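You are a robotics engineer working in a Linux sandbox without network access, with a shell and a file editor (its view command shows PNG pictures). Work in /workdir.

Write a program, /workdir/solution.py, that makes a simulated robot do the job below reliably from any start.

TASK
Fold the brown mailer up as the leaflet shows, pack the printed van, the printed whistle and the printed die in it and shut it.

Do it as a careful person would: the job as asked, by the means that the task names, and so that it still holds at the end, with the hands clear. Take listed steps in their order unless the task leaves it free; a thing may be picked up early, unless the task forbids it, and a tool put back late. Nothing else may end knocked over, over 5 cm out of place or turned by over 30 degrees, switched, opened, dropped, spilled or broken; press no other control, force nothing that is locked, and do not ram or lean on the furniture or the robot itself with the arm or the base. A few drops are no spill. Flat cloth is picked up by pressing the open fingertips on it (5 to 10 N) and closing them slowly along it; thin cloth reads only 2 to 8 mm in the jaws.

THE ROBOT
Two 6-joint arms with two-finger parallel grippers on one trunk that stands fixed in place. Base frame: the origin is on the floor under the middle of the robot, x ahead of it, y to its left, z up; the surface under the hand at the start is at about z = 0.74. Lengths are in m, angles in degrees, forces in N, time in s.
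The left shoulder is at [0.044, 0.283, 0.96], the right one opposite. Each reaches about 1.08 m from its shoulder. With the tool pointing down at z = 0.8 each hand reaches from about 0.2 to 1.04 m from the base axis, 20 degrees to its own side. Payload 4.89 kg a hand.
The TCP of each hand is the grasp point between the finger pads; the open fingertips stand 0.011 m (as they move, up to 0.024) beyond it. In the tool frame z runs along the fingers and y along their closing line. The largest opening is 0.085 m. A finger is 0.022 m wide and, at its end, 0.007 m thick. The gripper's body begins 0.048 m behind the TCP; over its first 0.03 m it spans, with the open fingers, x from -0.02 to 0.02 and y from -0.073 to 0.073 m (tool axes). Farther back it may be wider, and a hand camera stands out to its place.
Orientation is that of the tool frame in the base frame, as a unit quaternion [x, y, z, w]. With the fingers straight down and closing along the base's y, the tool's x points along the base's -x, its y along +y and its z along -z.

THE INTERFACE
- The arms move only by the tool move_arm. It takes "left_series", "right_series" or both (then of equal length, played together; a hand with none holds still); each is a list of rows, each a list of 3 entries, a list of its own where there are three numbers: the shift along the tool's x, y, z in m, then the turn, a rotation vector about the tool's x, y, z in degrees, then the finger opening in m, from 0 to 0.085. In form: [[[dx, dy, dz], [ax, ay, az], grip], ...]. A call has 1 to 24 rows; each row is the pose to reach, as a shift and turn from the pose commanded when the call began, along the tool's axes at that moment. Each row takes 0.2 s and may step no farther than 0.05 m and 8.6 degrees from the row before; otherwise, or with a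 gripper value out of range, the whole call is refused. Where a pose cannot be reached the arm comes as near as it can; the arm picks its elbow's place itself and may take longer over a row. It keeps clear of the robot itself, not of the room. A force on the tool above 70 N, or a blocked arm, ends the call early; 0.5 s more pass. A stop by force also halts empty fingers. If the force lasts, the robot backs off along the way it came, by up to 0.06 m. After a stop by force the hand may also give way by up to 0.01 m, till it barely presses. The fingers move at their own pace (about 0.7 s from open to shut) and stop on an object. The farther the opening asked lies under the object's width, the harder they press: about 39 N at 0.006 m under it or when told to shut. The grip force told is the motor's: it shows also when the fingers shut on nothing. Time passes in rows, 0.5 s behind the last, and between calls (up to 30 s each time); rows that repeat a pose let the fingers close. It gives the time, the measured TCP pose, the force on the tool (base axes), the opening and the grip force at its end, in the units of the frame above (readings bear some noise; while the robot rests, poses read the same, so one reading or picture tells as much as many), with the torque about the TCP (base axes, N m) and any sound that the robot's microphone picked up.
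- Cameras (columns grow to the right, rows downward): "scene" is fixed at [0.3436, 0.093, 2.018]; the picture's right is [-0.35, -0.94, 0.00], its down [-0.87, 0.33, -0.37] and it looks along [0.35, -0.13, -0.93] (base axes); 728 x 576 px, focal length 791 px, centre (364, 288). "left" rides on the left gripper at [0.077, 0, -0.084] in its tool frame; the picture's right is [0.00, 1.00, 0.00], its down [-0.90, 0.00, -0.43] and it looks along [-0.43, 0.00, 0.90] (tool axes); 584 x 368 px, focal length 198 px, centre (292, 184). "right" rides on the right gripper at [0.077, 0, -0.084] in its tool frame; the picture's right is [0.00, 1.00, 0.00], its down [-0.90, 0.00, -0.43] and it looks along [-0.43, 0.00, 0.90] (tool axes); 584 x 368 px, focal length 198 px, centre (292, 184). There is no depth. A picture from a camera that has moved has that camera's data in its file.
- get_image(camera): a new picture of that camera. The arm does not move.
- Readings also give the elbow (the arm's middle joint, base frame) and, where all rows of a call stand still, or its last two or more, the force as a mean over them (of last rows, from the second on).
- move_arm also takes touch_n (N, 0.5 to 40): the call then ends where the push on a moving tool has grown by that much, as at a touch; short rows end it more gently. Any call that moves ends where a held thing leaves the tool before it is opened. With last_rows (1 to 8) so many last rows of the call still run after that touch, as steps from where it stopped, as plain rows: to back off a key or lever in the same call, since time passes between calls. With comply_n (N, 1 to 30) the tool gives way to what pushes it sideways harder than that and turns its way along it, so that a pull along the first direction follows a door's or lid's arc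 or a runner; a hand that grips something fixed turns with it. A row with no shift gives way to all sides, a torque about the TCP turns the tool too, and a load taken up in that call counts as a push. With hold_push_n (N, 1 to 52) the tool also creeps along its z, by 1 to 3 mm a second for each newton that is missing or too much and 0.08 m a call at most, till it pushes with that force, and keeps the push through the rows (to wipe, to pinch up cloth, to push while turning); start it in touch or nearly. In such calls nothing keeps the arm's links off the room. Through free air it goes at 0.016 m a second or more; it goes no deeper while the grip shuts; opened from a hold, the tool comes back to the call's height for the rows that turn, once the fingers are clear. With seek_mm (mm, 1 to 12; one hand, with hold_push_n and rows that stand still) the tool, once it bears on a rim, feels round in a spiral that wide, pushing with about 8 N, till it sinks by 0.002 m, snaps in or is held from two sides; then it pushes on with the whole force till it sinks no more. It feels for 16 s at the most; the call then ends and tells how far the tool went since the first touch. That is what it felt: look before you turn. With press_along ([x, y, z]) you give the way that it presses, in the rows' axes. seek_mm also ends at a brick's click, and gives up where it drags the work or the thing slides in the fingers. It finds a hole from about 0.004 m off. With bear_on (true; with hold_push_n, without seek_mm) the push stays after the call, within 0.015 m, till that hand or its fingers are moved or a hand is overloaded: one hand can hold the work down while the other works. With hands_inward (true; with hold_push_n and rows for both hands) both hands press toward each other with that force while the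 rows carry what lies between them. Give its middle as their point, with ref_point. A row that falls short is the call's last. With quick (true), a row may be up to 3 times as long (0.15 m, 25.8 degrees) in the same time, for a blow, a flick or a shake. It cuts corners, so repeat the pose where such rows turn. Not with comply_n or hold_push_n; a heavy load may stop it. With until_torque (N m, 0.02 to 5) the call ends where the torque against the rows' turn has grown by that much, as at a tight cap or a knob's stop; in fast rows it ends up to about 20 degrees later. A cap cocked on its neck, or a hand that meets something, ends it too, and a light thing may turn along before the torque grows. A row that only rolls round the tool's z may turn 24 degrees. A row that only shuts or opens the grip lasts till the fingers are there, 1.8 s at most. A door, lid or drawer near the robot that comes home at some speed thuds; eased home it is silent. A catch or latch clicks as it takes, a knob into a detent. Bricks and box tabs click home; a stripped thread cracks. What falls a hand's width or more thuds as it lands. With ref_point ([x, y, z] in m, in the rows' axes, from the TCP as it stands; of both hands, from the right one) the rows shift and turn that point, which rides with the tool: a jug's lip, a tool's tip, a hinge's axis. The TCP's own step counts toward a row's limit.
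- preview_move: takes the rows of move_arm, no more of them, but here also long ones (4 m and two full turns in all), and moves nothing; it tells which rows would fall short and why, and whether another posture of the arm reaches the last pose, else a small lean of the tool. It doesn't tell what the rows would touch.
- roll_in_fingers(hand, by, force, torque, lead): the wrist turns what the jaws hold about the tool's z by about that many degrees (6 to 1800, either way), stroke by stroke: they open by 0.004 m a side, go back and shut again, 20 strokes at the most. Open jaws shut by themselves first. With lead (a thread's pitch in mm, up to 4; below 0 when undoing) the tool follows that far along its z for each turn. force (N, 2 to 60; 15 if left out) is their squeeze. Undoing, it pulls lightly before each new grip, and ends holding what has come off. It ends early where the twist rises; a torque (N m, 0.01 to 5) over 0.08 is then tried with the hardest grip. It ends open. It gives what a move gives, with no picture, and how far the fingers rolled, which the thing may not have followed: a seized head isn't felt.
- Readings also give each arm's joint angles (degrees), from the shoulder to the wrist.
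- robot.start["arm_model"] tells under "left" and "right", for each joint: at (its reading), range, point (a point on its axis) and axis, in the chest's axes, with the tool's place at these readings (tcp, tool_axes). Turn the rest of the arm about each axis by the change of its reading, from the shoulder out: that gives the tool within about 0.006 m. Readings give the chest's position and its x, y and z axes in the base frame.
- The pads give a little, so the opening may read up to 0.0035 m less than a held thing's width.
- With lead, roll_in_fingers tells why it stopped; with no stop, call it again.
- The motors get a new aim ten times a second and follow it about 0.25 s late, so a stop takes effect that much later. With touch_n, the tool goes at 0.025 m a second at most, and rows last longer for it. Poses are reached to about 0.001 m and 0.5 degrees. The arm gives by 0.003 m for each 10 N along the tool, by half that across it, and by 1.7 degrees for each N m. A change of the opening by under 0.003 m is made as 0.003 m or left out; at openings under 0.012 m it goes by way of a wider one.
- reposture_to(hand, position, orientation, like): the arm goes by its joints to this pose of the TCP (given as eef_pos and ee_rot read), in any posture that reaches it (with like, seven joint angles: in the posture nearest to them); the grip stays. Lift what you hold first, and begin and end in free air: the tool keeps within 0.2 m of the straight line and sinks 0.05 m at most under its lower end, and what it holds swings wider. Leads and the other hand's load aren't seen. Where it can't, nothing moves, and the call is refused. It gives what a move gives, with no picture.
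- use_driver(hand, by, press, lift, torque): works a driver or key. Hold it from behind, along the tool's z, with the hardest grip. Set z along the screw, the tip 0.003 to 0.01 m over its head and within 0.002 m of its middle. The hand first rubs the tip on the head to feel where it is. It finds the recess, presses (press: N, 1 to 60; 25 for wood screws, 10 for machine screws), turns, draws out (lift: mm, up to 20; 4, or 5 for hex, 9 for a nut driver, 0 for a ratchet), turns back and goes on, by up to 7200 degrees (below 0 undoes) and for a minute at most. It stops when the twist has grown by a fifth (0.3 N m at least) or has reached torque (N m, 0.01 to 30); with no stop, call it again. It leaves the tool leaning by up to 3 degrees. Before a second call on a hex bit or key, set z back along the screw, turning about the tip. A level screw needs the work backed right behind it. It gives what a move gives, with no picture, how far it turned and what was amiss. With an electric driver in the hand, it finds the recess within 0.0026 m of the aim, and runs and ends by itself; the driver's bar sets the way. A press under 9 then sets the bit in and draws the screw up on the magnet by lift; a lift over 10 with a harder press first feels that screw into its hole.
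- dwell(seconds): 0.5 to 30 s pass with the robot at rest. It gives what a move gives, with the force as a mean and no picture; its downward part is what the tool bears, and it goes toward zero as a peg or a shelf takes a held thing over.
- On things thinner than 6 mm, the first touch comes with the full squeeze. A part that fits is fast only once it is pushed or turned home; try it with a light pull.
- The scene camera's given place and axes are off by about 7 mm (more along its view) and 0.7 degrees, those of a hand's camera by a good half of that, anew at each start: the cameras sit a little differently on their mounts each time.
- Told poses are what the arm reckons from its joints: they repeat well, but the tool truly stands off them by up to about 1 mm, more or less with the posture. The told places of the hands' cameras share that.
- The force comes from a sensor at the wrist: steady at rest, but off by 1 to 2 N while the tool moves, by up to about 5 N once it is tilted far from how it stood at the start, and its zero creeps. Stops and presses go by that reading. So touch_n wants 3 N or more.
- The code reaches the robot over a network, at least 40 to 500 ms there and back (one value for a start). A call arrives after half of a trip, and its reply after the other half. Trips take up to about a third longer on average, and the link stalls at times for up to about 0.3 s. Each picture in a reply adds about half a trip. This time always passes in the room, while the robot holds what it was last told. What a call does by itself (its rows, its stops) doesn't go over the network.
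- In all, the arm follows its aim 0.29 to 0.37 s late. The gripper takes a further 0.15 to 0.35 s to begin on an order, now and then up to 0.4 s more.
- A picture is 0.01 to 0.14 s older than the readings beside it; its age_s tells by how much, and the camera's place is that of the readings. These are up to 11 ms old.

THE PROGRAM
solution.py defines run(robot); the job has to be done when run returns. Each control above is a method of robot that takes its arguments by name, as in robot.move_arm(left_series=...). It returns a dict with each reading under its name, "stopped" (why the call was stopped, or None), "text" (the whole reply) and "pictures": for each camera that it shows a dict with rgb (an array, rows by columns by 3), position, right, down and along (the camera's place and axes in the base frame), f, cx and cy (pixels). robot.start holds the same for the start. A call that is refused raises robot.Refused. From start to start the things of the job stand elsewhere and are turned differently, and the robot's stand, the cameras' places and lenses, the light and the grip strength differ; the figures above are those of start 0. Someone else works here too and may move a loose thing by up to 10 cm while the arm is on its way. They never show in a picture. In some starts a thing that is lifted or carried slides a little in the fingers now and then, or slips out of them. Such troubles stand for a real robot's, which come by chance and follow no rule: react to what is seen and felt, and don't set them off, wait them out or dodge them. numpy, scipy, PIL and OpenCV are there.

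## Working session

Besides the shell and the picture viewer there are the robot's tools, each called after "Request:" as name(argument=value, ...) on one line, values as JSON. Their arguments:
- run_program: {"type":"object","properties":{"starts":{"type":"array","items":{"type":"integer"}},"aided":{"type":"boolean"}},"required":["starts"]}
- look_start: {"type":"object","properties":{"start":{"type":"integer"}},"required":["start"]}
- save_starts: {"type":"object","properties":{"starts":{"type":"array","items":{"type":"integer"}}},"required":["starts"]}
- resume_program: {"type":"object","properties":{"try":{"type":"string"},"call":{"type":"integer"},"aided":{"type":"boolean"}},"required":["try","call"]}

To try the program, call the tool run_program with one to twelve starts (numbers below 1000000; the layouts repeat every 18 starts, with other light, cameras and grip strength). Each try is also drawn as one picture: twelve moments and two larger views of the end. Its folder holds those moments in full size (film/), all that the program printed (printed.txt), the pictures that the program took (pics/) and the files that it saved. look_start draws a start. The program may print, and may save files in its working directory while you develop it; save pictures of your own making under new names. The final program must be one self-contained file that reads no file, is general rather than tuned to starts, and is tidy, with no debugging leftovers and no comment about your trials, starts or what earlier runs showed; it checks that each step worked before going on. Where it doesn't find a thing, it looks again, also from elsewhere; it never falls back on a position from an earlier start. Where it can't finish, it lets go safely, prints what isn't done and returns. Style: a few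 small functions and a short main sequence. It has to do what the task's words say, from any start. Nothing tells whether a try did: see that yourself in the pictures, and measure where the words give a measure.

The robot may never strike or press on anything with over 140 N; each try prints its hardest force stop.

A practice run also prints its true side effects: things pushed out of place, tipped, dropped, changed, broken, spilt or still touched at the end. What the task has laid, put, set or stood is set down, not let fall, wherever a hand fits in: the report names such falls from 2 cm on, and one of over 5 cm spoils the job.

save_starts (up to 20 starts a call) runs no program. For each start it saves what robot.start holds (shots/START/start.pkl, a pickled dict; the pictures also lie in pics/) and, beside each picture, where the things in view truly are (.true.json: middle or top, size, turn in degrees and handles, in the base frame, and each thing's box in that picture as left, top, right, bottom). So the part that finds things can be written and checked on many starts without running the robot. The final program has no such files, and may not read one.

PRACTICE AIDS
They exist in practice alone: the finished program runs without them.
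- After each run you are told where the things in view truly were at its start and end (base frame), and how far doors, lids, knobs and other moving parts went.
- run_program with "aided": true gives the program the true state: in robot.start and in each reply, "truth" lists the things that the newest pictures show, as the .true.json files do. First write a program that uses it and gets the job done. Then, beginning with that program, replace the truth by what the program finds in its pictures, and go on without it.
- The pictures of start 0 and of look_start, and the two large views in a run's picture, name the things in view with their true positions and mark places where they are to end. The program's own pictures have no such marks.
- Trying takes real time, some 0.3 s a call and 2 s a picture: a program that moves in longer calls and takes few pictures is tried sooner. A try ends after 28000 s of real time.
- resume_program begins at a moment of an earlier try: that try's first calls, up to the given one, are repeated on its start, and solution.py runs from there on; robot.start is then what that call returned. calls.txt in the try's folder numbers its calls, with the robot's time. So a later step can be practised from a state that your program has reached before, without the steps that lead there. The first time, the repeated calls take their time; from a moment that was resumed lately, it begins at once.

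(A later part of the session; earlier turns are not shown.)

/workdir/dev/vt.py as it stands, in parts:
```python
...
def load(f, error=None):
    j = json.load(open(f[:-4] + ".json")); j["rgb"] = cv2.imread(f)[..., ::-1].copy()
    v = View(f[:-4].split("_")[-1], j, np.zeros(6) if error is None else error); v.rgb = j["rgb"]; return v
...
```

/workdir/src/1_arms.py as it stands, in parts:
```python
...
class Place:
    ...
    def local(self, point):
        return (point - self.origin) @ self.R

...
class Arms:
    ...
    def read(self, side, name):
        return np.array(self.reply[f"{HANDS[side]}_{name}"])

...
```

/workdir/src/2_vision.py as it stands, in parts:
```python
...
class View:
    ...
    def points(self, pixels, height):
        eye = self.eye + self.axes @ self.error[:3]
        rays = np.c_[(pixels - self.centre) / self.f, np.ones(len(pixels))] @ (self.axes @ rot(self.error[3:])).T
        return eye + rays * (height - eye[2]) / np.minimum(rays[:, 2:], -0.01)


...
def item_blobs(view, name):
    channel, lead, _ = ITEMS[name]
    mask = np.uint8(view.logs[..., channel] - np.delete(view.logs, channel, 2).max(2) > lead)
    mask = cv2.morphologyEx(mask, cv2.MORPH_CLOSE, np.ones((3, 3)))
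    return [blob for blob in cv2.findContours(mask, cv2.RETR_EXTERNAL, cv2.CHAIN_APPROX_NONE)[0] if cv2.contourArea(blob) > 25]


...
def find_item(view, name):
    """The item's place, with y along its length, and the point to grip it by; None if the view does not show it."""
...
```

```bash
cd /workdir; sed -n '318,345p' runs/061_start1018/calls.txt | cut -c1-220; ls runs/061_start1018/pics | grep png | tr '\n' ' '; awk '/^326 /,/^331 /' runs/061_start1018/texts.txt | grep -vE "^left_|chest|elbow" | cut -c1-300
```

```text
318 612.9 s get_image
319 613.1 s get_image
320 619.7 s move_arm
321 621.3 s move_arm
322 621.4 s get_image
323 622.7 s move_arm
324 622.7 s get_image
325 623.6 s move_arm
326 625.2 s move_arm
327 626.6 s move_arm
328 628.7 s move_arm
329 630.8 s move_arm
330 634.5 s move_arm
331 634.5 s get_image
332 634.6 s get_image
333 634.7 s get_image
334 639.9 s move_arm
335 641.5 s move_arm
336 641.6 s get_image
337 642.9 s move_arm
338 643.0 s get_image
339 643.8 s move_arm
340 645.4 s move_arm
341 646.9 s move_arm
342 649.3 s move_arm
343 653.5 s move_arm
344 655.2 s move_arm
345 657.1 s move_arm
000_left.png 000_right.png 000_scene.png 002_scene.png 003_left.png 004_right.png 006_left.png 007_right.png 018_scene.png 019_left.png 020_right.png 022_left.png 023_right.png 032_scene.png 033_left.png 034_right.png 038_left.png 039_right.png 079_scene.png 080_left.png 081_right.png 096_scene.png 097_left.png 098_right.png 115_scene.png 116_left.png 117_right.png 131_scene.png 132_left.png 133_right.png 149_scene.png 150_left.png 151_right.png 165_scene.png 166_left.png 167_right.png 180_scene.png 181_left.png 182_right.png 203_scene.png 204_left.png 205_right.png 259_scene.png 260_left.png 261_right.png 282_scene.png 283_left.png 284_right.png 335_scene.png 336_left.png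 337_right.png 339_scene.png 340_left.png 341_right.png 344_right.png 346_right.png 357_scene.png 358_left.png 359_right.png 362_right.png 364_right.png 371_scene.png 372_left.png 373_right.png 376_right.png 378_right.png 388_scene.png 389_left.png 390_right.png 393_left.png 395_left.png 405_scene.png 406_left.png 407_right.png 415_scene.png 416_left.png 417_right.png 425_scene.png 426_left.png 427_right.png 444_scene.png 445_left.png 446_right.png 463_scene.png 464_left.png 465_right.png 326 clock: 625.2
right_eef_pos: [1.0386, -0.4177, 0.7739]
right_ee_rot: [-0.065, 0.975, -0.15, 0.151]
right_wrist_force: [-1.0, 1.1, 0.9]
right_ft_torque: [-0.08, -0.11, 0.0]
right_grip_width: 0.052
right_gripper_force: 0.2
right_joint angles: [-4.2, 79.2, 0.0, 22.7, 121.9, 104.3, -14.4]
right joints allow a turn about the tool's z of: [190.0, -160.0]
327 clock: 626.6
right_eef_pos: [1.0376, -0.417, 0.7725]
right_ee_rot: [-0.065, 0.975, -0.15, 0.151]
right_wrist_force: [-1.1, 0.6, 1.2]
right_ft_torque: [-0.04, -0.12, 0.03]
right_grip_width: 0.0326
right_gripper_force: 0.0
right_joint angles: [-4.2, 79.0, 0.0, 23.1, 122.3, 104.4, -14.3]
right joints allow a turn about the tool's z of: [190.0, -160.0]
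328 clock: 628.7
right_eef_pos: [1.0384, -0.4169, 0.7783]
right_ee_rot: [-0.065, 0.975, -0.152, 0.15]
right_wrist_force: [-3.0, 0.8, 5.9]
right_mean force: [-3.1, 0.76, 5.83]
right_ft_torque: [-0.12, -0.26, 0.05]
right_grip_width: 0.0092
right_gripper_force: 7.2
right_joint angles: [-4.1, 79.2, 0.0, 21.9, 121.1, 104.7, -14.3]
right joints allow a turn about the tool's z of: [190.0, -160.0]
329 clock: 630.8
right_eef_pos: [1.0085, -0.3925, 0.9919]
right_ee_rot: [-0.063, 0.97, -0.152, 0.179]
right_wrist_force: [-1.9, 0.8, 0.5]
right_ft_torque: [-0.09, -0.23, 0.04]
right_grip_width: 0.0092
right_gripper_force: 6.7
right_joint angles: [-2.7, 60.6, 0.0, 29.5, 113.1, 104.8, -13.1]
right joints allow a turn about the tool's z of: [180.0, -160.0]
330 clock: 634.5
right_eef_pos: [0.6088, -0.221, 0.9337]
right_ee_rot: [-0.017, 0.992, 0.089, 0.084]
right_wrist_force: [0.9, -1.1, 1.7]
right_ft_torque: [0.12, 0.16, 0.03]
right_grip_width: 0.0
right_gripper_force: 19.2
right_joint angles: [2.4, 12.8, 0.0, 111.9, 134.8, 80.0, 1.3]
left joints allow a turn about the tool's z of: [180.0, -160.0]
right joints allow a turn about the tool's z of: [170.0, -170.0]
heard: thud
334 clock: 639.9
right_eef_pos: [0.7368, -0.3103, 0.9965]
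right_ee_rot: [-0.027, 0.994, -0.001, 0.105]
right_wrist_force: [-0.9, 0.0, 0.2]
right_ft_torque: [-0.01, -0.1, 0.0]
right_grip_width: 0.0524
right_gripper_force: 0.1
right_joint angles: [-2.3, 21.9, 0.0, 89.4, 123.2, 89.3, -5.4]
right joints allow a turn about the tool's z of: [180.0, -170.0]
335 clock: 641.5
right_eef_pos: [0.7368, -0.3098, 0.8766]
right_ee_rot: [-0.027, 0.994, -0.001, 0.105]
right_wrist_force: [0.0, -0.2, 0.5]
right_ft_torque: [0.03, 0.01, 0.02]
right_grip_width: 0.0524
right_gripper_force: 0.1
right_joint angles: [-2.3, 29.8, 0.0, 97.3, 139.1, 89.3, -5.4]
right joints allow a turn about the tool's z of: [180.0, -170.0]
337 clock: 642.9
right_eef_pos: [0.737, -0.3113, 0.8117]
right_ee_rot: [-0.032, 0.994, -0.004, 0.102]
right_wrist_force: [-0.8, -0.9, 0.4]
right_ft_torque: [0.12, -0.1, 0.03]
right_grip_width: 0.0524
right_gripper_force: 0.0
right_joint angles: [-2.3, 35.6, 0.0, 99.3, 146.7, 89.5, -6.0]
right joints allow a turn about the tool's z of: [180.0, -160.0]
339 clock: 643.8
right_eef_pos: [0.7346, -0.3119, 0.7907]
right_ee_rot: [-0.037, 0.994, -0.003, 0.102]
right_wrist_force: [0.2, -0.2, 1.0]
right_ft_torque: [0.03, 0.04, 0.01]
right_grip_width: 0.0524
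right_gripper_force: 0.0
right_joint angles: [-2.4, 37.5, 0.0, 100.3, 149.5, 89.4, -6.6]
right joints allow a turn about the tool's z of: [180.0, -160.0]
340 clock: 645.4
right_eef_pos: [0.7348, -0.3121, 0.7667]
right_ee_rot: [-0.037, 0.994, -0.003, 0.103]
right_wrist_force: [-0.9, -0.6, 0.7]
right_ft_torque: [0.08, -0.12, 0.03]
right_grip_width: 0.0524
right_gripper_force: 0.0
right_joint angles: [-2.4, 40.0, 0.0, 100.5, 152.2, 89.4, -6.6]
right joints allow a turn about the tool's z of: [180.0, -160.0]
341 clock: 646.9
right_eef_pos: [0.7348, -0.312, 0.7692]
right_ee_rot: [-0.037, 0.994, -0.003, 0.103]
right_wrist_force: [-0.7, -0.6, 0.4]
right_ft_torque: [0.06, -0.08, -0.01]
right_grip_width: 0.0337
right_gripper_force: 0.0
right_joint angles: [-2.4, 39.7, 0.0, 100.5, 152.0, 89.4, -6.6]
right joints allow a turn about the tool's z of: [180.0, -160.0]
342 clock: 649.3
right_eef_pos: [0.7348, -0.312, 0.7699]
right_ee_rot: [-0.037, 0.994, -0.003, 0.103]
right_wrist_force: [-0.2, 0.1, 0.1]
right_mean force: [-0.39, -0.05, 0.11]
right_ft_torque: [-0.02, -0.04, -0.02]
right_grip_width: 0.0218
right_gripper_force: 22.9
right_joint angles: [-2.4, 39.6, 0.0, 100.5, 151.9, 89.4, -6.6]
right joints allow a turn about the tool's z of: [180.0, -160.0]
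343 clock: 653.5
right_eef_pos: [0.7121, -0.0009, 0.7891]
right_ee_rot: [-0.015, 0.993, 0.003, 0.121]
right_wrist_force: [0.6, 0.1, 1.6]
right_ft_torque: [-0.01, 0.15, 0.01]
right_grip_width: 0.0218
right_gripper_force: 22.3
right_joint angles: [24.4, 47.2, 0.0, 82.0, 142.0, 95.2, 22.1]
right joints allow a turn about the tool's z of: [150.0, -190.0]
344 clock: 655.2
right_eef_pos: [0.7126, -0.0008, 0.7724]
right_ee_rot: [-0.015, 0.993, 0.003, 0.121]
right_wrist_force: [-0.6, 0.6, 2.1]
right_ft_torque: [-0.09, -0.03, -0.02]
right_grip_width: 0.0218
right_gripper_force: 21.8
right_joint angles: [24.4, 48.6, 0.0, 82.1, 143.6, 95.2, 22.1]
right joints allow a turn about the tool's z of: [150.0, -190.0]
stopped in row 1 (right hand): the force on the tool changed by as much as was asked; the commanded pose now lies on the row's line, as far along as the tool got
345 clock: 657.1
right_eef_pos: [0.7126, -0.0008, 0.7724]
right_ee_rot: [-0.015, 0.993, 0.003, 0.121]
right_wrist_force: [-0.4, 0.5, 1.0]
right_mean force: [-0.39, 0.61, 1.05]
right_ft_torque: [-0.07, -0.02, -0.02]
right_grip_width: 0.0309
right_gripper_force: 0.1
right_joint angles: [24.4, 48.6, 0.0, 82.1, 143.6, 95.2, 22.1]
right joints allow a turn about the tool's z of: [150.0, -190.0]
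346 clock: 660.0
right_eef_pos: [0.6903, -0.0013, 0.9924]
right_ee_rot: [-0.015, 0.993, 0.003, 0.121]
right_wrist_force: [-0.1, -0.5, 0.3]
right_ft_torque: [0.06, 0.01, 0.02]
right_grip_width: 0.0309
right_gripper_force: 0.1
right_joint angles: [25.1, 31.7, 0.0, 75.6, 120.1, 95.4, 22.8]
right joints allow a turn about the tool's z of: [150.0, -190.0]
347 clock: 662.2
right_eef_pos: [0.609, -0.2203, 0.9331]
right_ee_rot: [-0.015, 0.992, 0.089, 0.087]
right_wrist_force: [0.7, -0.7, 1.2]
right_ft_torque: [0.07, 0.13, 0.01]
right_grip_width: 0.0
right_gripper_force: 19.7
right_joint angles: [2.5, 12.9, 0.0, 112.1, 135.4, 80.1, 1.7]
left joints allow a turn about the tool's z of: [180.0, -160.0]
right joints allow a turn about the tool's z of: [170.0, -170.0]
351 clock: 668.6
right_eef_pos: [0.609, -0.2206, 0.9332]
right_ee_rot: [-0.015, 0.992, 0.088, 0.087]
right_wrist_force: [0.0, -1.2, 1.1]
right_ft_torque: [0.13, 0.04, 0.01]
right_grip_width: 0.0
right_gripper_force: 19.6
right_joint angles: [2.5, 12.9, 0.0, 112.1, 135.3, 80.2, 1.7]
left joints allow a turn about the tool's z of: [170.0, -170.0]
352 clock: 670.2
right_eef_pos: [0.609, -0.2206, 0.9332]
right_ee_rot: [-0.015, 0.992, 0.088, 0.087]
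right_wrist_force: [-0.1, -0.6, 0.9]
right_ft_torque: [0.06, 0.02, 0.01]
right_grip_width: 0.0
right_gripper_force: 19.7
right_joint angles: [2.5, 12.9, 0.0, 112.1, 135.3, 80.2, 1.7]
left joints allow a turn about the tool's z of: [170.0, -170.0]
354 clock: 671.6
right_eef_pos: [0.6089, -0.2205, 0.9332]
right_ee_rot: [-0.015, 0.992, 0.088, 0.087]
right_wrist_force: [0.5, -0.6, 1.4]
right_ft_torque: [0.02, 0.1, 0.02]
right_grip_width: 0.0
right_gripper_force: 19.2
right_joint angles: [2.5, 12.9, 0.0, 112.1, 135.3, 80.2, 1.7]
left joints allow a turn about the tool's z of: [170.0, -170.0]
356 clock: 672.5
right_eef_pos: [0.6089, -0.2206, 0.9332]
right_ee_rot: [-0.015, 0.992, 0.088, 0.087]
right_wrist_force: [0.4, -1.1, 1.5]
right_ft_torque: [0.09, 0.09, 0.04]
right_grip_width: 0.0
right_gripper_force: 19.6
right_joint angles: [2.5, 12.9, 0.0, 112.1, 135.3, 80.2, 1.7]
left joints allow a turn about the tool's z of: [170.0, -170.0]
357 clock: 674.1
right_eef_pos: [0.609, -0.2205, 0.9332]
right_ee_rot: [-0.015, 0.992, 0.088, 0.087]
right_wrist_force: [0.3, -1.1, 1.4]
right_ft_torque: [0.08, 0.07, 0.03]
right_grip_width: 0.0
right_gripper_force: 19.5
right_joint angles: [2.5, 12.9, 0.0, 112.1, 135.3, 80.2, 1.7]
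left joints allow a turn about the tool's z of: [170.0, -170.0]
358 clock: 675.6
right_eef_pos: [0.609, -0.2205, 0.9332]
right_ee_rot: [-0.015, 0.992, 0.088, 0.087]
right_wrist_force: [0.3, -1.0, 1.4]
right_ft_torque: [0.08, 0.07, 0.04]
right_grip_width: 0.0
right_gripper_force: 19.4
right_joint angles: [2.5, 12.9, 0.0, 112.1, 135.3, 80.2, 1.7]
left joints allow a turn about the tool's z of: [170.0, -170.0]
359 clock: 678.1
right_eef_pos: [0.6089, -0.2205, 0.9332]
right_ee_rot: [-0.015, 0.992, 0.088, 0.087]
right_wrist_force: [0.3, -0.7, 1.5]
right_mean force: [0.35, -0.84, 1.43]
right_ft_torque: [0.03, 0.07, 0.03]
right_grip_width: 0.0
right_gripper_force: 19.0
right_joint angles: [2.5, 12.9, 0.0, 112.1, 135.3, 80.2, 1.7]
left joints allow a turn about the tool's z of: [170.0, -170.0]
360 clock: 683.6
right_eef_pos: [0.6089, -0.2204, 0.9332]
right_ee_rot: [-0.015, 0.992, 0.088, 0.087]
right_wrist_force: [0.2, -1.1, 0.8]
right_ft_torque: [0.14, 0.08, 0.04]
right_grip_width: 0.0
right_gripper_force: 19.5
right_joint angles: [2.5, 12.9, 0.0, 112.1, 135.3, 80.2, 1.7]
left joints allow a turn about the tool's z of: [200.0, -140.0]
361 clock: 685.1
right_eef_pos: [0.6089, -0.2205, 0.9332]
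right_ee_rot: [-0.015, 0.992, 0.088, 0.087]
right_wrist_force: [0.3, -0.3, 1.2]
right_ft_torque: [0.0, 0.09, 0.02]
right_grip_width: 0.0
right_gripper_force: 19.8
right_joint angles: [2.5, 12.9, 0.0, 112.1, 135.3, 80.2, 1.7]
left joints allow a turn about the tool's z of: [200.0, -140.0]
stopped in row 1 (left hand): the force on the tool changed by as much as was asked; the commanded pose now lies on the row's line, as far along as the tool got
362 clock: 687.0
right_eef_pos: [0.609, -0.2205, 0.9332]
right_ee_rot: [-0.015, 0.992, 0.088, 0.087]
right_wrist_force: [0.2, -0.5, 1.0]
right_mean force: [0.19, -0.53, 1.21]
right_ft_torque: [0.04, 0.07, 0.02]
right_grip_width: 0.0
right_gripper_force: 19.3
right_joint angles: [2.5, 12.9, 0.0, 112.1, 135.3, 80.2, 1.7]
left joints allow a turn about the tool's z of: [200.0, -140.0]
363 clock: 689.0
right_eef_pos: [0.609, -0.2205, 0.9332]
right_ee_rot: [-0.015, 0.992, 0.088, 0.087]
right_wrist_force: [0.3, -0.6, 1.3]
right_ft_torque: [0.05, 0.08, 0.02]
right_grip_width: 0.0
right_gripper_force: 19.1
right_joint angles: [2.5, 12.9, 0.0, 112.1, 135.3, 80.2, 1.7]
left joints allow a turn about the tool's z of: [200.0, -140.0]
364 clock: 691.3
right_eef_pos: [0.6088, -0.2203, 0.9334]
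right_ee_rot: [-0.015, 0.992, 0.088, 0.087]
right_wrist_force: [0.5, -0.6, 0.9]
right_ft_torque: [0.06, 0.1, 0.03]
right_grip_width: 0.0
right_gripper_force: 19.7
right_joint angles: [2.5, 12.8, 0.0, 112.1, 135.3, 80.2, 1.7]
left joints allow a turn about the tool's z of: [180.0, -160.0]
right joints allow a turn about the tool's z of: [170.0, -170.0]
368 clock: 698.8
right_eef_pos: [0.6088, -0.2204, 0.9334]
right_ee_rot: [-0.015, 0.992, 0.088, 0.087]
right_wrist_force: [0.7, -0.6, 1.3]
right_ft_torque: [0.03, 0.13, 0.02]
right_grip_width: 0.0
right_gripper_force: 19.6
right_joint angles: [2.5, 12.8, 0.0, 112.1, 135.3, 80.2, 1.7]
left joints allow a turn about the tool's z of: [110.0, -240.0]
369 clock: 701.4
right_eef_pos: [0.6088, -0.2204, 0.9334]
right_ee_rot: [-0.015, 0.992, 0.088, 0.087]
right_wrist_force: [0.4, -0.6, 0.9]
right_mean force: [0.49, -0.51, 1.12]
right_ft_torque: [0.03, 0.07, 0.02]
right_grip_width: 0.0
right_gripper_force: 19.4
right_joint angles: [2.5, 12.8, 0.0, 112.1, 135.3, 80.2, 1.7]
left joints allow a turn about the tool's z of: [110.0, -240.0]
370 clock: 704.0
right_eef_pos: [0.7882, -0.1346, 0.8743]
right_ee_rot: [-0.013, 0.92, 0.381, -0.09]
right_wrist_force: [2.1, -5.4, 2.7]
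right_ft_torque: [0.22, 0.17, 0.08]
right_grip_width: 0.0
right_gripper_force: 19.2
right_joint angles: [-1.3, 48.7, 0.0, 67.3, 100.5, 46.0, -9.2]
right joints allow a turn about the tool's z of: [180.0, -160.0]
371 clock: 709.3
right_eef_pos: [0.7251, -0.0699, 0.8745]
right_ee_rot: [-0.01, 0.911, 0.246, 0.331]
right_wrist_force: [-1.8, -4.8, 2.8]
right_mean force: [-2.19, -4.81, 2.75]
right_ft_torque: [0.01, 0.44, 0.31]
right_grip_width: 0.0
right_gripper_force: 14.5
right_joint angles: [11.2, 39.4, 0.0, 106.9, 192.0, 70.7, 18.1]
right joints allow a turn about the tool's z of: [150.0, -190.0]
372 clock: 713.4
right_eef_pos: [0.6583, -0.203, 0.9129]
right_ee_rot: [-0.013, 0.98, 0.177, 0.085]
right_wrist_force: [1.3, -1.7, 1.6]
right_ft_torque: [0.13, 0.24, 0.1]
right_grip_width: 0.0
right_gripper_force: 19.5
right_joint angles: [-0.1, 20.6, 0.0, 107.0, 137.5, 69.6, 0.2]
right joints allow a turn about the tool's z of: [170.0, -170.0]
373 clock: 719.0
right_eef_pos: [0.6586, -0.2031, 0.9127]
right_ee_rot: [-0.013, 0.981, 0.176, 0.085]
right_wrist_force: [1.3, -1.6, 1.0]
right_ft_torque: [0.13, 0.2, 0.13]
right_grip_width: 0.0
right_gripper_force: 19.1
right_joint angles: [-0.1, 20.6, 0.0, 106.9, 137.4, 69.7, 0.2]
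left joints allow a turn about the tool's z of: [180.0, -160.0]
374 clock: 720.5
right_eef_pos: [0.6088, -0.2208, 0.9333]
right_ee_rot: [-0.012, 0.992, 0.09, 0.086]
right_wrist_force: [0.7, -0.4, 1.4]
right_ft_torque: [0.01, 0.16, 0.03]
right_grip_width: 0.0
right_gripper_force: 19.0
right_joint angles: [2.4, 12.8, 0.0, 112.1, 135.3, 80.1, 1.9]
left joints allow a turn about the tool's z of: [180.0, -160.0]
right joints allow a turn about the tool's z of: [170.0, -170.0]
378 clock: 730.7
right_eef_pos: [0.7547, -0.0218, 0.9101]
right_ee_rot: [0.716, -0.698, -0.001, -0.002]
right_wrist_force: [-0.2, -0.7, 0.5]
right_ft_torque: [0.08, -0.03, -0.01]
right_grip_width: 0.0303
right_gripper_force: 0.1
right_joint angles: [20.1, 46.7, 0.0, 58.0, 104.8, 89.7, -71.2]
right joints allow a turn about the tool's z of: [240.0, -100.0]
379 clock: 733.2
right_eef_pos: [0.7544, -0.0217, 0.9107]
right_ee_rot: [0.716, -0.698, -0.002, -0.002]
right_wrist_force: [0.0, -0.4, 1.0]
right_mean force: [0.02, -0.12, 0.98]
right_ft_torque: [0.02, 0.11, 0.0]
right_grip_width: 0.0027
right_gripper_force: 19.2
right_joint angles: [20.1, 46.7, 0.0, 57.8, 104.6, 89.7, -71.2]
right joints allow a turn about the tool's z of: [240.0, -100.0]
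380 clock: 735.8
right_eef_pos: [0.7545, -0.0217, 0.9107]
right_ee_rot: [0.716, -0.698, -0.002, -0.002]
right_wrist_force: [0.8, -0.2, 0.6]
right_ft_torque: [0.04, 0.11, -0.04]
right_grip_width: 0.0027
right_gripper_force: 18.5
right_joint angles: [20.1, 46.7, 0.0, 57.9, 104.7, 89.7, -71.3]
left joints allow a turn about the tool's z of: [170.0, -170.0]
381 clock: 741.1
right_eef_pos: [0.7548, -0.022, 0.9109]
right_ee_rot: [0.715, -0.699, -0.001, -0.003]
right_wrist_force: [1.9, -1.5, 2.3]
right_mean force: [1.77, -1.95, 2.07]
right_ft_torque: [0.11, -0.02, -0.06]
right_grip_width: 0.0031
right_gripper_force: 18.9
right_joint angles: [20.1, 46.7, 0.0, 58.0, 104.9, 89.8, -71.2]
left joints allow a turn about the tool's z of: [190.0, -150.0]
382 clock: 745.3
right_eef_pos: [0.7544, -0.0219, 0.9109]
right_ee_rot: [0.715, -0.699, -0.001, -0.003]
right_wrist_force: [0.2, -1.2, 3.3]
right_ft_torque: [0.14, -0.01, -0.02]
right_grip_width: 0.0027
right_gripper_force: 19.1
right_joint angles: [20.1, 46.7, 0.0, 58.0, 104.8, 89.7, -71.2]
left joints allow a turn about the tool's z of: [180.0, -160.0]
383 clock: 750.9
right_eef_pos: [0.6706, -0.1979, 0.9984]
right_ee_rot: [-0.01, 0.992, 0.089, 0.086]
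right_wrist_force: [0.5, -0.7, 1.2]
right_ft_torque: [0.06, 0.12, 0.03]
right_grip_width: 0.0
right_gripper_force: 19.3
right_joint angles: [4.5, 16.8, 0.0, 96.0, 123.4, 80.5, 4.2]
right joints allow a turn about the tool's z of: [170.0, -180.0]
384 clock: 752.4
right_eef_pos: [0.6107, -0.2191, 0.934]
right_ee_rot: [-0.011, 0.992, 0.088, 0.086]
right_wrist_force: [0.7, -1.3, 1.0]
right_ft_torque: [0.14, 0.12, 0.05]
right_grip_width: 0.0
right_gripper_force: 19.9
right_joint angles: [2.7, 13.1, 0.0, 111.6, 134.9, 80.3, 2.3]
left joints allow a turn about the tool's z of: [180.0, -160.0]
right joints allow a turn about the tool's z of: [170.0, -170.0]
388 clock: 762.0
right_eef_pos: [0.6109, -0.2191, 0.934]
right_ee_rot: [-0.011, 0.992, 0.088, 0.085]
right_wrist_force: [1.1, -1.6, 1.0]
right_ft_torque: [0.18, 0.22, 0.08]
right_grip_width: 0.0
right_gripper_force: 19.1
right_joint angles: [2.7, 13.1, 0.0, 111.5, 134.9, 80.3, 2.3]
left joints allow a turn about the tool's z of: [90.0, -250.0]
389 clock: 763.6
right_eef_pos: [0.611, -0.2191, 0.9339]
right_ee_rot: [-0.011, 0.992, 0.088, 0.085]
right_wrist_force: [0.6, -1.5, 1.1]
right_ft_torque: [0.18, 0.13, 0.06]
right_grip_width: 0.0
right_gripper_force: 19.5
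right_joint angles: [2.7, 13.1, 0.0, 111.5, 134.9, 80.3, 2.3]
left joints allow a turn about the tool's z of: [90.0, -250.0]
stopped in row 1 (left hand): the force on the tool changed by as much as was asked; the commanded pose now lies on the row's line, as far along as the tool got
390 clock: 764.9
right_eef_pos: [0.6107, -0.2191, 0.9341]
right_ee_rot: [-0.011, 0.992, 0.088, 0.085]
right_wrist_force: [0.4, -1.6, 1.1]
right_mean force: [0.65, -1.56, 1.11]
right_ft_torque: [0.18, 0.1, 0.06]
right_grip_width: 0.0
right_gripper_force: 19.2
right_joint angles: [2.7, 13.1, 0.0, 111.5, 134.9, 80.3, 2.3]
left joints allow a turn about the tool's z of: [90.0, -250.0]
391 clock: 766.1
right_eef_pos: [0.6106, -0.2191, 0.9342]
right_ee_rot: [-0.011, 0.992, 0.088, 0.085]
right_wrist_force: [0.6, -1.5, 1.4]
right_mean force: [0.66, -1.53, 1.17]
right_ft_torque: [0.17, 0.12, 0.06]
right_grip_width: 0.0
right_gripper_force: 19.6
right_joint angles: [2.7, 13.1, 0.0, 111.5, 134.9, 80.3, 2.3]
left joints allow a turn about the tool's z of: [90.0, -250.0]
392 clock: 767.4
right_eef_pos: [0.6106, -0.2191, 0.9342]
right_ee_rot: [-0.011, 0.992, 0.088, 0.085]
right_wrist_force: [0.6, -1.6, 1.0]
right_mean force: [0.62, -1.51, 1.17]
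right_ft_torque: [0.19, 0.14, 0.05]
right_grip_width: 0.0
right_gripper_force: 19.8
right_joint angles: [2.7, 13.1, 0.0, 111.5, 134.9, 80.3, 2.3]
left joints allow a turn about the tool's z of: [90.0, -250.0]
393 clock: 768.6
right_eef_pos: [0.6106, -0.2191, 0.9342]
right_ee_rot: [-0.011, 0.992, 0.088, 0.085]
right_wrist_force: [0.8, -1.4, 1.0]
right_mean force: [0.63, -1.56, 1.17]
right_ft_torque: [0.15, 0.15, 0.06]
right_grip_width: 0.0
right_gripper_force: 19.6
right_joint angles: [2.7, 13.1, 0.0, 111.5, 134.9, 80.3, 2.3]
left joints allow a turn about the tool's z of: [90.0, -250.0]
394 clock: 773.3
right_eef_pos: [0.7554, -0.0223, 0.9357]
right_ee_rot: [0.716, -0.698, 0.001, -0.002]
right_wrist_force: [-0.2, 0.1, 0.4]
right_ft_torque: [-0.02, -0.05, 0.0]
right_grip_width: 0.0204
right_gripper_force: 0.0
right_joint angles: [20.1, 45.9, 0.0, 55.7, 101.9, 90.0, -71.2]
right joints allow a turn about the tool's z of: [240.0, -100.0]
395 clock: 775.7
right_eef_pos: [0.7558, -0.0226, 0.9358]
right_ee_rot: [0.715, -0.699, 0.002, -0.001]
right_wrist_force: [0.5, -0.4, -0.1]
right_mean force: [0.52, -0.28, 0.04]
right_ft_torque: [-0.05, 0.08, -0.03]
right_grip_width: 0.0027
right_gripper_force: 18.8
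right_joint angles: [20.2, 46.0, 0.0, 55.5, 101.7, 90.2, -71.2]
right joints allow a turn about the tool's z of: [240.0, -100.0]
396 clock: 781.2
right_eef_pos: [0.7782, -0.0223, 0.8874]
right_ee_rot: [0.53, -0.519, 0.468, -0.481]
right_wrist_force: [-1.4, -4.5, 9.2]
right_ft_torque: [-0.09, 0.51, 0.45]
right_grip_width: 0.0031
right_gripper_force: 19.1
right_joint angles: [26.8, 64.4, 0.0, 83.4, 231.5, 115.2, -87.0]
right joints allow a turn about the tool's z of: [260.0, -80.0]
397 clock: 782.2
right_eef_pos: [0.7782, -0.0223, 0.8872]
right_ee_rot: [0.53, -0.518, 0.468, -0.481]
right_wrist_force: [-1.7, -4.0, 7.9]
right_mean force: [-1.38, -4.18, 8.82]
right_ft_torque: [-0.03, 0.54, 0.4]
right_grip_width: 0.0027
right_gripper_force: 19.1
right_joint angles: [26.8, 64.5, 0.0, 83.4, 231.5, 115.3, -87.2]
right joints allow a turn about the tool's z of: [260.0, -80.0]
398 clock: 789.0
right_eef_pos: [0.6858, -0.1282, 0.9861]
right_ee_rot: [-0.452, 0.864, -0.049, 0.216]
right_wrist_force: [0.5, -1.1, 1.3]
right_ft_torque: [0.12, 0.18, 0.08]
right_grip_width: 0.0109
right_gripper_force: 0.0
right_joint angles: [13.6, 19.9, 0.0, 100.6, 146.0, 89.5, -41.4]
right joints allow a turn about the tool's z of: [210.0, -130.0]
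399 clock: 790.9
right_eef_pos: [0.6737, -0.1979, 0.9994]
right_ee_rot: [-0.268, 0.955, 0.064, 0.108]
right_wrist_force: [0.5, -0.1, 1.0]
right_ft_torque: [-0.02, 0.11, 0.03]
right_grip_width: 0.0
right_gripper_force: 19.4
right_joint angles: [4.4, 17.1, 0.0, 95.6, 123.5, 80.5, -26.0]
right joints allow a turn about the tool's z of: [200.0, -150.0]
400 clock: 791.9
right_eef_pos: [0.674, -0.1978, 0.9987]
right_ee_rot: [-0.268, 0.955, 0.063, 0.106]
right_wrist_force: [1.0, -0.6, 0.3]
right_ft_torque: [0.08, 0.17, 0.06]
right_grip_width: 0.0
right_gripper_force: 19.4
right_joint angles: [4.5, 17.2, 0.0, 95.5, 123.3, 80.5, -26.1]
left joints allow a turn about the tool's z of: [90.0, -250.0]
stopped in row 2 (left hand): the held thing left the tool; the commanded pose is now the measured one
401 clock: 793.0
right_eef_pos: [0.6738, -0.1979, 0.9989]
right_ee_rot: [-0.268, 0.955, 0.063, 0.106]
right_wrist_force: [0.7, -0.6, 0.6]
right_ft_torque: [0.08, 0.13, 0.04]
right_grip_width: 0.0
right_gripper_force: 19.9
right_joint angles: [4.4, 17.2, 0.0, 95.5, 123.3, 80.5, -26.1]
left joints allow a turn about the tool's z of: [90.0, -250.0]
402 clock: 797.0
right_eef_pos: [0.6147, -0.2192, 0.9334]
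right_ee_rot: [-0.013, 0.992, 0.09, 0.087]
right_wrist_force: [1.3, -0.7, 0.9]
right_ft_torque: [0.06, 0.21, 0.05]
right_grip_width: 0.0
right_gripper_force: 19.3
right_joint angles: [2.6, 13.5, 0.0, 111.2, 135.2, 80.1, 2.0]
left joints allow a turn about the tool's z of: [180.0, -160.0]
right joints allow a turn about the tool's z of: [170.0, -170.0]
406 clock: 806.3
right_eef_pos: [0.6146, -0.2193, 0.9335]
right_ee_rot: [-0.013, 0.992, 0.09, 0.087]
right_wrist_force: [0.8, -1.3, 1.2]
right_ft_torque: [0.16, 0.15, 0.09]
right_grip_width: 0.0
right_gripper_force: 19.8
right_joint angles: [2.6, 13.5, 0.0, 111.2, 135.2, 80.1, 2.0]
left joints allow a turn about the tool's z of: [90.0, -250.0]
407 clock: 807.9
right_eef_pos: [0.6147, -0.2193, 0.9334]
right_ee_rot: [-0.013, 0.992, 0.09, 0.087]
right_wrist_force: [1.1, -1.1, 1.0]
right_ft_torque: [0.12, 0.2, 0.06]
right_grip_width: 0.0
right_gripper_force: 19.6
right_joint angles: [2.6, 13.5, 0.0, 111.2, 135.2, 80.1, 2.0]
left joints allow a turn about the tool's z of: [90.0, -250.0]
stopped in row 1 (left hand): the force on the tool changed by as much as was asked; the commanded pose now lies on the row's line, as far along as the tool got
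408 clock: 809.7
right_eef_pos: [0.6144, -0.2193, 0.9337]
right_ee_rot: [-0.013, 0.992, 0.09, 0.087]
right_wrist_force: [0.8, -1.0, 1.3]
right_mean force: [1.01, -1.18, 1.15]
right_ft_torque: [0.12, 0.16, 0.06]
right_grip_width: 0.0
right_gripper_force: 19.3
right_joint angles: [2.6, 13.5, 0.0, 111.2, 135.2, 80.1, 2.0]
left joints allow a turn about the tool's z of: [90.0, -250.0]
409 clock: 811.6
right_eef_pos: [0.6143, -0.2193, 0.9337]
right_ee_rot: [-0.013, 0.992, 0.09, 0.087]
right_wrist_force: [1.2, -1.0, 1.1]
right_mean force: [0.99, -1.19, 1.12]
right_ft_torque: [0.11, 0.22, 0.07]
right_grip_width: 0.0
right_gripper_force: 19.8
right_joint angles: [2.6, 13.5, 0.0, 111.2, 135.2, 80.1, 2.0]
left joints allow a turn about the tool's z of: [90.0, -250.0]
410 clock: 812.9
right_eef_pos: [0.6143, -0.2193, 0.9337]
right_ee_rot: [-0.013, 0.992, 0.09, 0.087]
right_wrist_force: [1.2, -1.2, 1.1]
right_mean force: [1.05, -1.16, 1.08]
right_ft_torque: [0.13, 0.22, 0.08]
right_grip_width: 0.0
right_gripper_force: 19.1
right_joint angles: [2.6, 13.5, 0.0, 111.2, 135.2, 80.1, 2.0]
left joints allow a turn about the tool's z of: [90.0, -250.0]
411 clock: 814.1
right_eef_pos: [0.6143, -0.2193, 0.9337]
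right_ee_rot: [-0.013, 0.992, 0.09, 0.088]
right_wrist_force: [0.8, -1.3, 1.3]
right_mean force: [1.03, -1.19, 1.1]
right_ft_torque: [0.16, 0.18, 0.07]
right_grip_width: 0.0
right_gripper_force: 19.7
right_joint angles: [2.6, 13.5, 0.0, 111.2, 135.2, 80.1, 2.0]
left joints allow a turn about the tool's z of: [90.0, -250.0]
412 clock: 819.6
right_eef_pos: [0.7714, -0.0209, 0.9199]
right_ee_rot: [0.712, -0.691, -0.085, 0.092]
right_wrist_force: [0.3, -0.7, 1.2]
right_ft_torque: [0.12, 0.11, -0.06]
right_grip_width: 0.0507
right_gripper_force: 0.4
right_joint angles: [18.6, 60.8, 0.0, 27.7, 74.6, 86.1, -73.4]
right joints allow a turn about the tool's z of: [240.0, -100.0]
413 clock: 821.4
right_eef_pos: [0.7025, -0.0231, 0.8887]
right_ee_rot: [0.705, -0.685, -0.128, 0.133]
right_wrist_force: [0.3, -1.4, 0.6]
right_mean force: [0.43, -1.26, 0.26]
right_ft_torque: [0.15, 0.11, -0.07]
right_grip_width: 0.0476
right_gripper_force: 0.3
right_joint angles: [19.4, 53.5, 0.0, 46.0, 79.0, 83.7, -73.4]
right joints allow a turn about the tool's z of: [240.0, -100.0]
414 clock: 824.2
right_eef_pos: [0.6763, -0.0241, 0.8607]
right_ee_rot: [0.7, -0.679, 0.155, -0.16]
right_wrist_force: [-3.9, -1.4, 3.7]
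right_mean force: [-3.87, -1.23, 3.97]
right_ft_torque: [0.1, 0.14, 0.05]
right_grip_width: 0.0292
right_gripper_force: 1.8
right_joint angles: [25.5, 36.2, 0.0, 96.3, 156.2, 100.1, -68.3]
right joints allow a turn about the tool's z of: [240.0, -100.0]
415 clock: 826.2
right_eef_pos: [0.6626, -0.0241, 0.8366]
right_ee_rot: [0.685, -0.665, 0.208, -0.215]
right_wrist_force: [-4.6, -2.6, 5.4]
right_mean force: [-4.45, -2.38, 5.01]
right_ft_torque: [0.19, 0.07, 0.15]
right_grip_width: 0.0303
right_gripper_force: 2.9
right_joint angles: [27.4, 38.9, 0.0, 103.1, 174.0, 104.3, -68.5]
right joints allow a turn about the tool's z of: [240.0, -100.0]
416 clock: 829.6
right_eef_pos: [0.6568, -0.0244, 0.8175]
right_ee_rot: [0.715, -0.697, 0.032, -0.034]
right_wrist_force: [1.5, -0.5, 1.8]
right_mean force: [1.13, -0.43, 1.79]
right_ft_torque: [0.07, 0.0, 0.0]
right_grip_width: 0.0558
right_gripper_force: 1.0
right_joint angles: [23.4, 39.8, 0.0, 87.4, 132.2, 91.9, -68.2]
right joints allow a turn about the tool's z of: [240.0, -100.0]
417 clock: 833.7
right_eef_pos: [0.6459, -0.1787, 0.9335]
right_ee_rot: [-0.013, 0.992, 0.087, 0.086]
right_wrist_force: [1.2, -0.8, 0.2]
right_ft_torque: [0.1, 0.2, 0.03]
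right_grip_width: 0.0
right_gripper_force: 19.6
right_joint angles: [6.7, 19.0, 0.0, 103.9, 133.8, 81.2, 6.1]
right joints allow a turn about the tool's z of: [170.0, -180.0]
418 clock: 834.7
right_eef_pos: [0.646, -0.1786, 0.9336]
right_ee_rot: [-0.013, 0.992, 0.087, 0.085]
right_wrist_force: [1.2, -0.9, 0.3]
right_ft_torque: [0.11, 0.2, 0.04]
right_grip_width: 0.0
right_gripper_force: 19.2
right_joint angles: [6.8, 18.9, 0.0, 103.9, 133.7, 81.2, 6.0]
left joints allow a turn about the tool's z of: [90.0, -250.0]
stopped in row 2 (left hand): the held thing left the tool; the commanded pose is now the measured one
419 clock: 835.8
right_eef_pos: [0.6459, -0.1787, 0.9337]
right_ee_rot: [-0.013, 0.992, 0.087, 0.085]
right_wrist_force: [0.5, -1.2, -0.2]
right_ft_torque: [0.15, 0.09, 0.02]
right_grip_width: 0.0
right_gripper_force: 19.1
right_joint angles: [6.7, 18.9, 0.0, 103.9, 133.7, 81.2, 6.0]
left joints allow a turn about the tool's z of: [90.0, -250.0]
420 clock: 839.8
right_eef_pos: [0.6171, -0.219, 0.9334]
right_ee_rot: [-0.013, 0.992, 0.087, 0.085]
right_wrist_force: [0.7, -1.2, 0.5]
right_ft_torque: [0.15, 0.11, 0.06]
right_grip_width: 0.0
right_gripper_force: 19.2
right_joint angles: [2.7, 13.9, 0.0, 110.6, 134.8, 80.5, 2.0]
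left joints allow a turn about the tool's z of: [180.0, -160.0]
right joints allow a turn about the tool's z of: [170.0, -170.0]
```

```bash
cd /workdir; python -c "
from PIL import Image
ns=['362_right','364_right','376_right','378_right']
ims=[Image.open(f'runs/061_start1018/pics/{n}.png') for n in ns]
W=Image.new('RGB',(1168,736))
for i,m in enumerate(ims): W.paste(m,((i%2)*584,(i//2)*368))
W.save('v/a.png')
"
```

```text
(no output)
```

View /workdir/v/a.png

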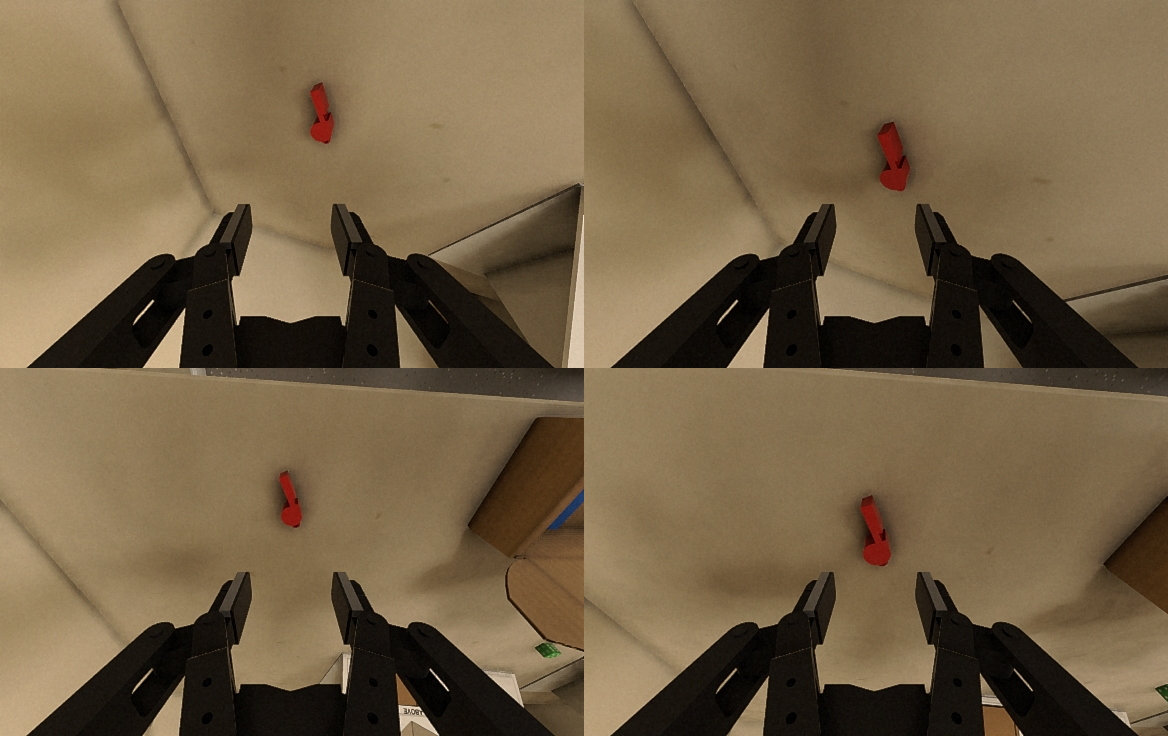

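```bash
cd /workdir; cat runs/061_start1018/pics/364_right.json | head -40 | tr -d ' \n'; echo; sed -n 1,30p dev/vt.py
```

```text
{"position":[0.9391,-0.4074,0.8697],"right":[-0.0575,0.9499,-0.3073],"down":[0.6911,0.2601,0.6744],"along":[0.7204,-0.1736,-0.6714],"f":197.5,"cx":292.0,"cy":184.0,"age_s":0.055}
import sys, glob, json, time, pickle
exec(open("/workdir/src/1_arms.py").read()); exec(open("/workdir/src/2_vision.py").read())
np.set_printoptions(suppress=True, linewidth=200, precision=1)
def load(f, error=None):
    j = json.load(open(f[:-4] + ".json")); j["rgb"] = cv2.imread(f)[..., ::-1].copy()
    v = View(f[:-4].split("_")[-1], j, np.zeros(6) if error is None else error); v.rgb = j["rgb"]; return v
def things(n): return {t["name"]: t for t in json.load(open(f"/workdir/shots/{n}/pics/000_scene.true.json"))["things"]}
def place(m): return Place(-m["centre"][1] * 1000, m["centre"][0] * 1000, wrap(m["yaw"] + 90))
def draw(views, zoom=2):
    out = []; spots, miss = fit_mailer.last; k = 0
    for v, (w, p, n) in zip(views, spots):
        im = cv2.resize(v.rgb, None, fx=zoom, fy=zoom, interpolation=cv2.INTER_CUBIC)
        for q, e in zip(p, miss[k:]): cv2.circle(im, tuple(np.int32((q + 0.5) * zoom)), 1, (255, 0, 0) if np.isnan(e) else (0, 255, 0) if abs(e) < 2 else (0, 0, 255), -1)
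        k += len(p); out.append(im[..., ::-1])
    return out
```

```bash
cd /workdir; cat > dev/wh.py <<'E'
exec(open("/workdir/dev/vt.py").read())
def log(*a): pass
fs=[f for r in sorted(glob.glob("runs/0[4-6]*")) for f in sorted(glob.glob(r+"/pics/*.png")) if "scene" not in f]
for f in fs:
    j=json.load(open(f[:-4]+".json"))
    if j["position"][2]>0.97: continue
    v=load(f)
    r=find_item(v,"whistle")
    if not r: continue
    place=r[0]
    if np.linalg.norm(place.origin[:2]-v.eye[:2])>170: continue
    blob=max(item_blobs(v,"whistle"),key=cv2.contourArea)
    filled = cv2.drawContours(np.zeros(v.brown.shape, np.uint8), [blob], 0, 1, -1)
    out=[]
    for p in (3,8,20):
        b=cv2.moments((cv2.distanceTransform(filled, cv2.DIST_L2, 5)/10)**p)
        t=v.points(np.array([[b["m10"], b["m01"]]]) / b["m00"], 8.5)[0]
        out.append(place.local(t)[1])
    foot, top = (cv2.convexHull(np.float32(v.points(blob[:, 0], z)[:, :2])) for z in (3, 14))
    a,fp=cv2.intersectConvexConvex(foot, top); m=cv2.moments(fp); c=place.local(np.array([m["m10"]/m["m00"],m["m01"]/m["m00"],0]))[1]
    print(f[5:],place.origin[:2].round(),round(place.turn),"h",round(v.eye[2]),np.round(out,1),"hull",round(c,1))
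E
python dev/wh.py | tail -60
```

```text
057_start115/pics/434_right.png [322. 975.] -50 h 147 [-12.2 -12.6 -11.9] hull -2.5
057_start117/pics/431_right.png [ 340. 1017.] 76 h 217 [ -9.4 -11.9 -12.1] hull -2.7
057_start117/pics/433_right.png [ 340. 1016.] 77 h 154 [ -9.7 -11.7 -11.5] hull -2.6
058_start109/pics/379_right.png [ 229. 1001.] -16 h 210 [12.4 15.  15.5] hull 3.9
058_start109/pics/381_right.png [ 230. 1000.] -12 h 144 [12.7 14.9 15.5] hull 3.7
058_start109/pics/397_right.png [ 229. 1001.] -25 h 196 [10.8 14.5 15.5] hull 3.6
058_start109/pics/399_right.png [ 229. 1000.] -25 h 134 [10.5 15.  16.2] hull 3.8
058_start110/pics/008_right.png [257. 927.] -45 h 220 [11.8 13.3 12.9] hull 2.6
058_start110/pics/010_right.png [253. 925.] -45 h 157 [ 8.8 12.7 13.3] hull -1.9
058_start110/pics/358_right.png [259. 930.] -47 h 221 [ 7.4 11.1 11.8] hull 1.3
058_start110/pics/360_right.png [257. 930.] -53 h 155 [ 7.6 11.7 12.8] hull 1.1
058_start110/pics/376_right.png [253. 937.] -46 h 212 [ 9.4 12.6 12.8] hull 2.1
058_start110/pics/378_right.png [253. 937.] -46 h 147 [ 9.7 12.9 13.1] hull 2.4
058_start113/pics/008_right.png [230. 889.] 49 h 213 [ -6.  -11.3 -13.2] hull -2.0
058_start113/pics/010_right.png [229. 889.] 50 h 147 [ -5.  -10.5 -14.1] hull -2.3
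058_start113/pics/030_right.png [234. 880.] 71 h 217 [-10.  -10.9 -10.8] hull -2.1
058_start113/pics/032_right.png [234. 879.] 70 h 152 [-10.9 -11.2 -10.7] hull -2.4
058_start113/pics/451_right.png [286. 944.] 70 h 217 [-10.3 -11.4 -11.1] hull -2.0
058_start113/pics/453_right.png [286. 943.] 70 h 152 [-10.9 -11.2 -10.6] hull -2.6
058_start117/pics/419_right.png [ 342. 1018.] -84 h 217 [ 6.4 10.9 11.8] hull 1.8
058_start117/pics/421_right.png [ 349. 1015.] -61 h 152 [6.8 7.  7.1] hull 2.9
058_start117/pics/437_right.png [ 342. 1020.] 90 h 221 [-10.1 -12.9 -13. ] hull -2.3
058_start117/pics/439_right.png [ 342. 1019.] -90 h 157 [10.4 13.3 13.5] hull 2.4
059_start110/pics/008_right.png [257. 927.] -45 h 220 [11.5 13.  12.6] hull 2.2
059_start110/pics/010_right.png [254. 925.] -45 h 155 [10.1 13.5 14.2] hull -1.2
059_start110/pics/387_right.png [256. 931.] -55 h 220 [ 8.  11.8 12.4] hull 1.7
059_start110/pics/389_right.png [258. 929.] -47 h 156 [ 7.6 11.4 12.3] hull 0.9
059_start110/pics/405_right.png [253. 937.] -47 h 210 [ 9.1 12.4 12.5] hull 2.1
059_start110/pics/407_right.png [253. 937.] -46 h 145 [ 9.4 13.1 13.3] hull 2.6
059_start111/pics/008_right.png [197. 723.] 63 h 215 [-10.3 -12.2 -12.2] hull -2.6
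059_start111/pics/010_right.png [196. 723.] 63 h 150 [-10.8 -12.6 -12.2] hull -3.4
059_start111/pics/101_right.png [293. 714.] 65 h 209 [ -9.8 -14.  -14.9] hull -2.6
059_start111/pics/434_right.png [292. 724.] 65 h 215 [-10.1 -12.  -11.9] hull -2.9
059_start111/pics/436_right.png [290. 724.] 65 h 151 [-10.4 -12.1 -11.7] hull -3.1
059_start112/pics/030_right.png [240. 761.] -89 h 222 [ 9.4 11.3 11.2] hull 2.0
059_start112/pics/032_right.png [240. 762.] -90 h 157 [ 9.6 11.4 11.3] hull 2.9
059_start112/pics/116_right.png [300. 720.] 89 h 209 [ -9.5 -13.3 -14.1] hull -2.6
059_start112/pics/439_right.png [294. 724.] -89 h 223 [10.7 13.2 13.5] hull 3.0
059_start112/pics/441_right.png [239. 689.] 90 h 157 [ -9.8 -13.1 -13.2] hull -2.5
059_start112/pics/443_right.png [237. 689.] 89 h 157 [-10.2 -13.  -13.5] hull -2.7
059_start114/pics/008_right.png [ 96. 995.] -67 h 218 [10.  13.3 13.8] hull 2.6
059_start114/pics/010_right.png [ 97. 995.] -67 h 146 [ 8.8 13.  13.5] hull 2.2
059_start114/pics/418_right.png [280. 901.] -84 h 215 [10.5 12.2 12.5] hull 2.5
059_start114/pics/420_right.png [280. 901.] -83 h 150 [10.9 12.1 12.2] hull 2.5
059_start114/pics/436_right.png [281. 901.] -83 h 222 [10.3 13.5 13.8] hull 2.7
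059_start114/pics/438_right.png [282. 901.] -82 h 157 [10.1 13.7 14.2] hull 2.5
061_start1016/pics/008_right.png [295. 838.] -14 h 203 [-11.2 -11.9 -11.4] hull -2.7
061_start1016/pics/010_right.png [295. 838.] -13 h 139 [-11.6 -12.5 -12. ] hull -3.1
061_start1016/pics/392_right.png [370. 840.] 7 h 212 [ -8.8 -11.4 -11.4] hull -1.6
061_start1016/pics/394_right.png [370. 843.] 3 h 147 [-11.4 -13.7 -13.6] hull -2.8
061_start1016/pics/410_right.png [373. 839.] -12 h 204 [-10.8 -11.9 -11.6] hull -2.4
061_start1016/pics/412_right.png [373. 839.] -12 h 139 [-11.3 -12.3 -11.7] hull -3.2
061_start1018/pics/362_right.png [ 425. 1037.] 7 h 190 [ 5.9 12.1 15.6] hull 3.3
061_start1018/pics/364_right.png [ 425. 1036.] 7 h 130 [ 3.1  8.4 14.1] hull 3.3
061_start1018/pics/376_right.png [312. 727.] 4 h 203 [ 9.7 14.2 15.3] hull 3.3
061_start1018/pics/378_right.png [313. 727.] 4 h 139 [ 8.4 14.  15.9] hull 3.6
061_start1019/pics/360_right.png [292. 989.] 11 h 202 [ -9.6 -11.2 -10.9] hull -2.4
061_start1019/pics/362_right.png [292. 989.] 10 h 137 [-10.3 -11.3 -10.8] hull -3.0
061_start1020/pics/406_right.png [376. 952.] -43 h 200 [11.1 13.9 14.2] hull 3.0
061_start1020/pics/408_right.png [375. 954.] -49 h 135 [10.7 14.  14.4] hull 2.9
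```

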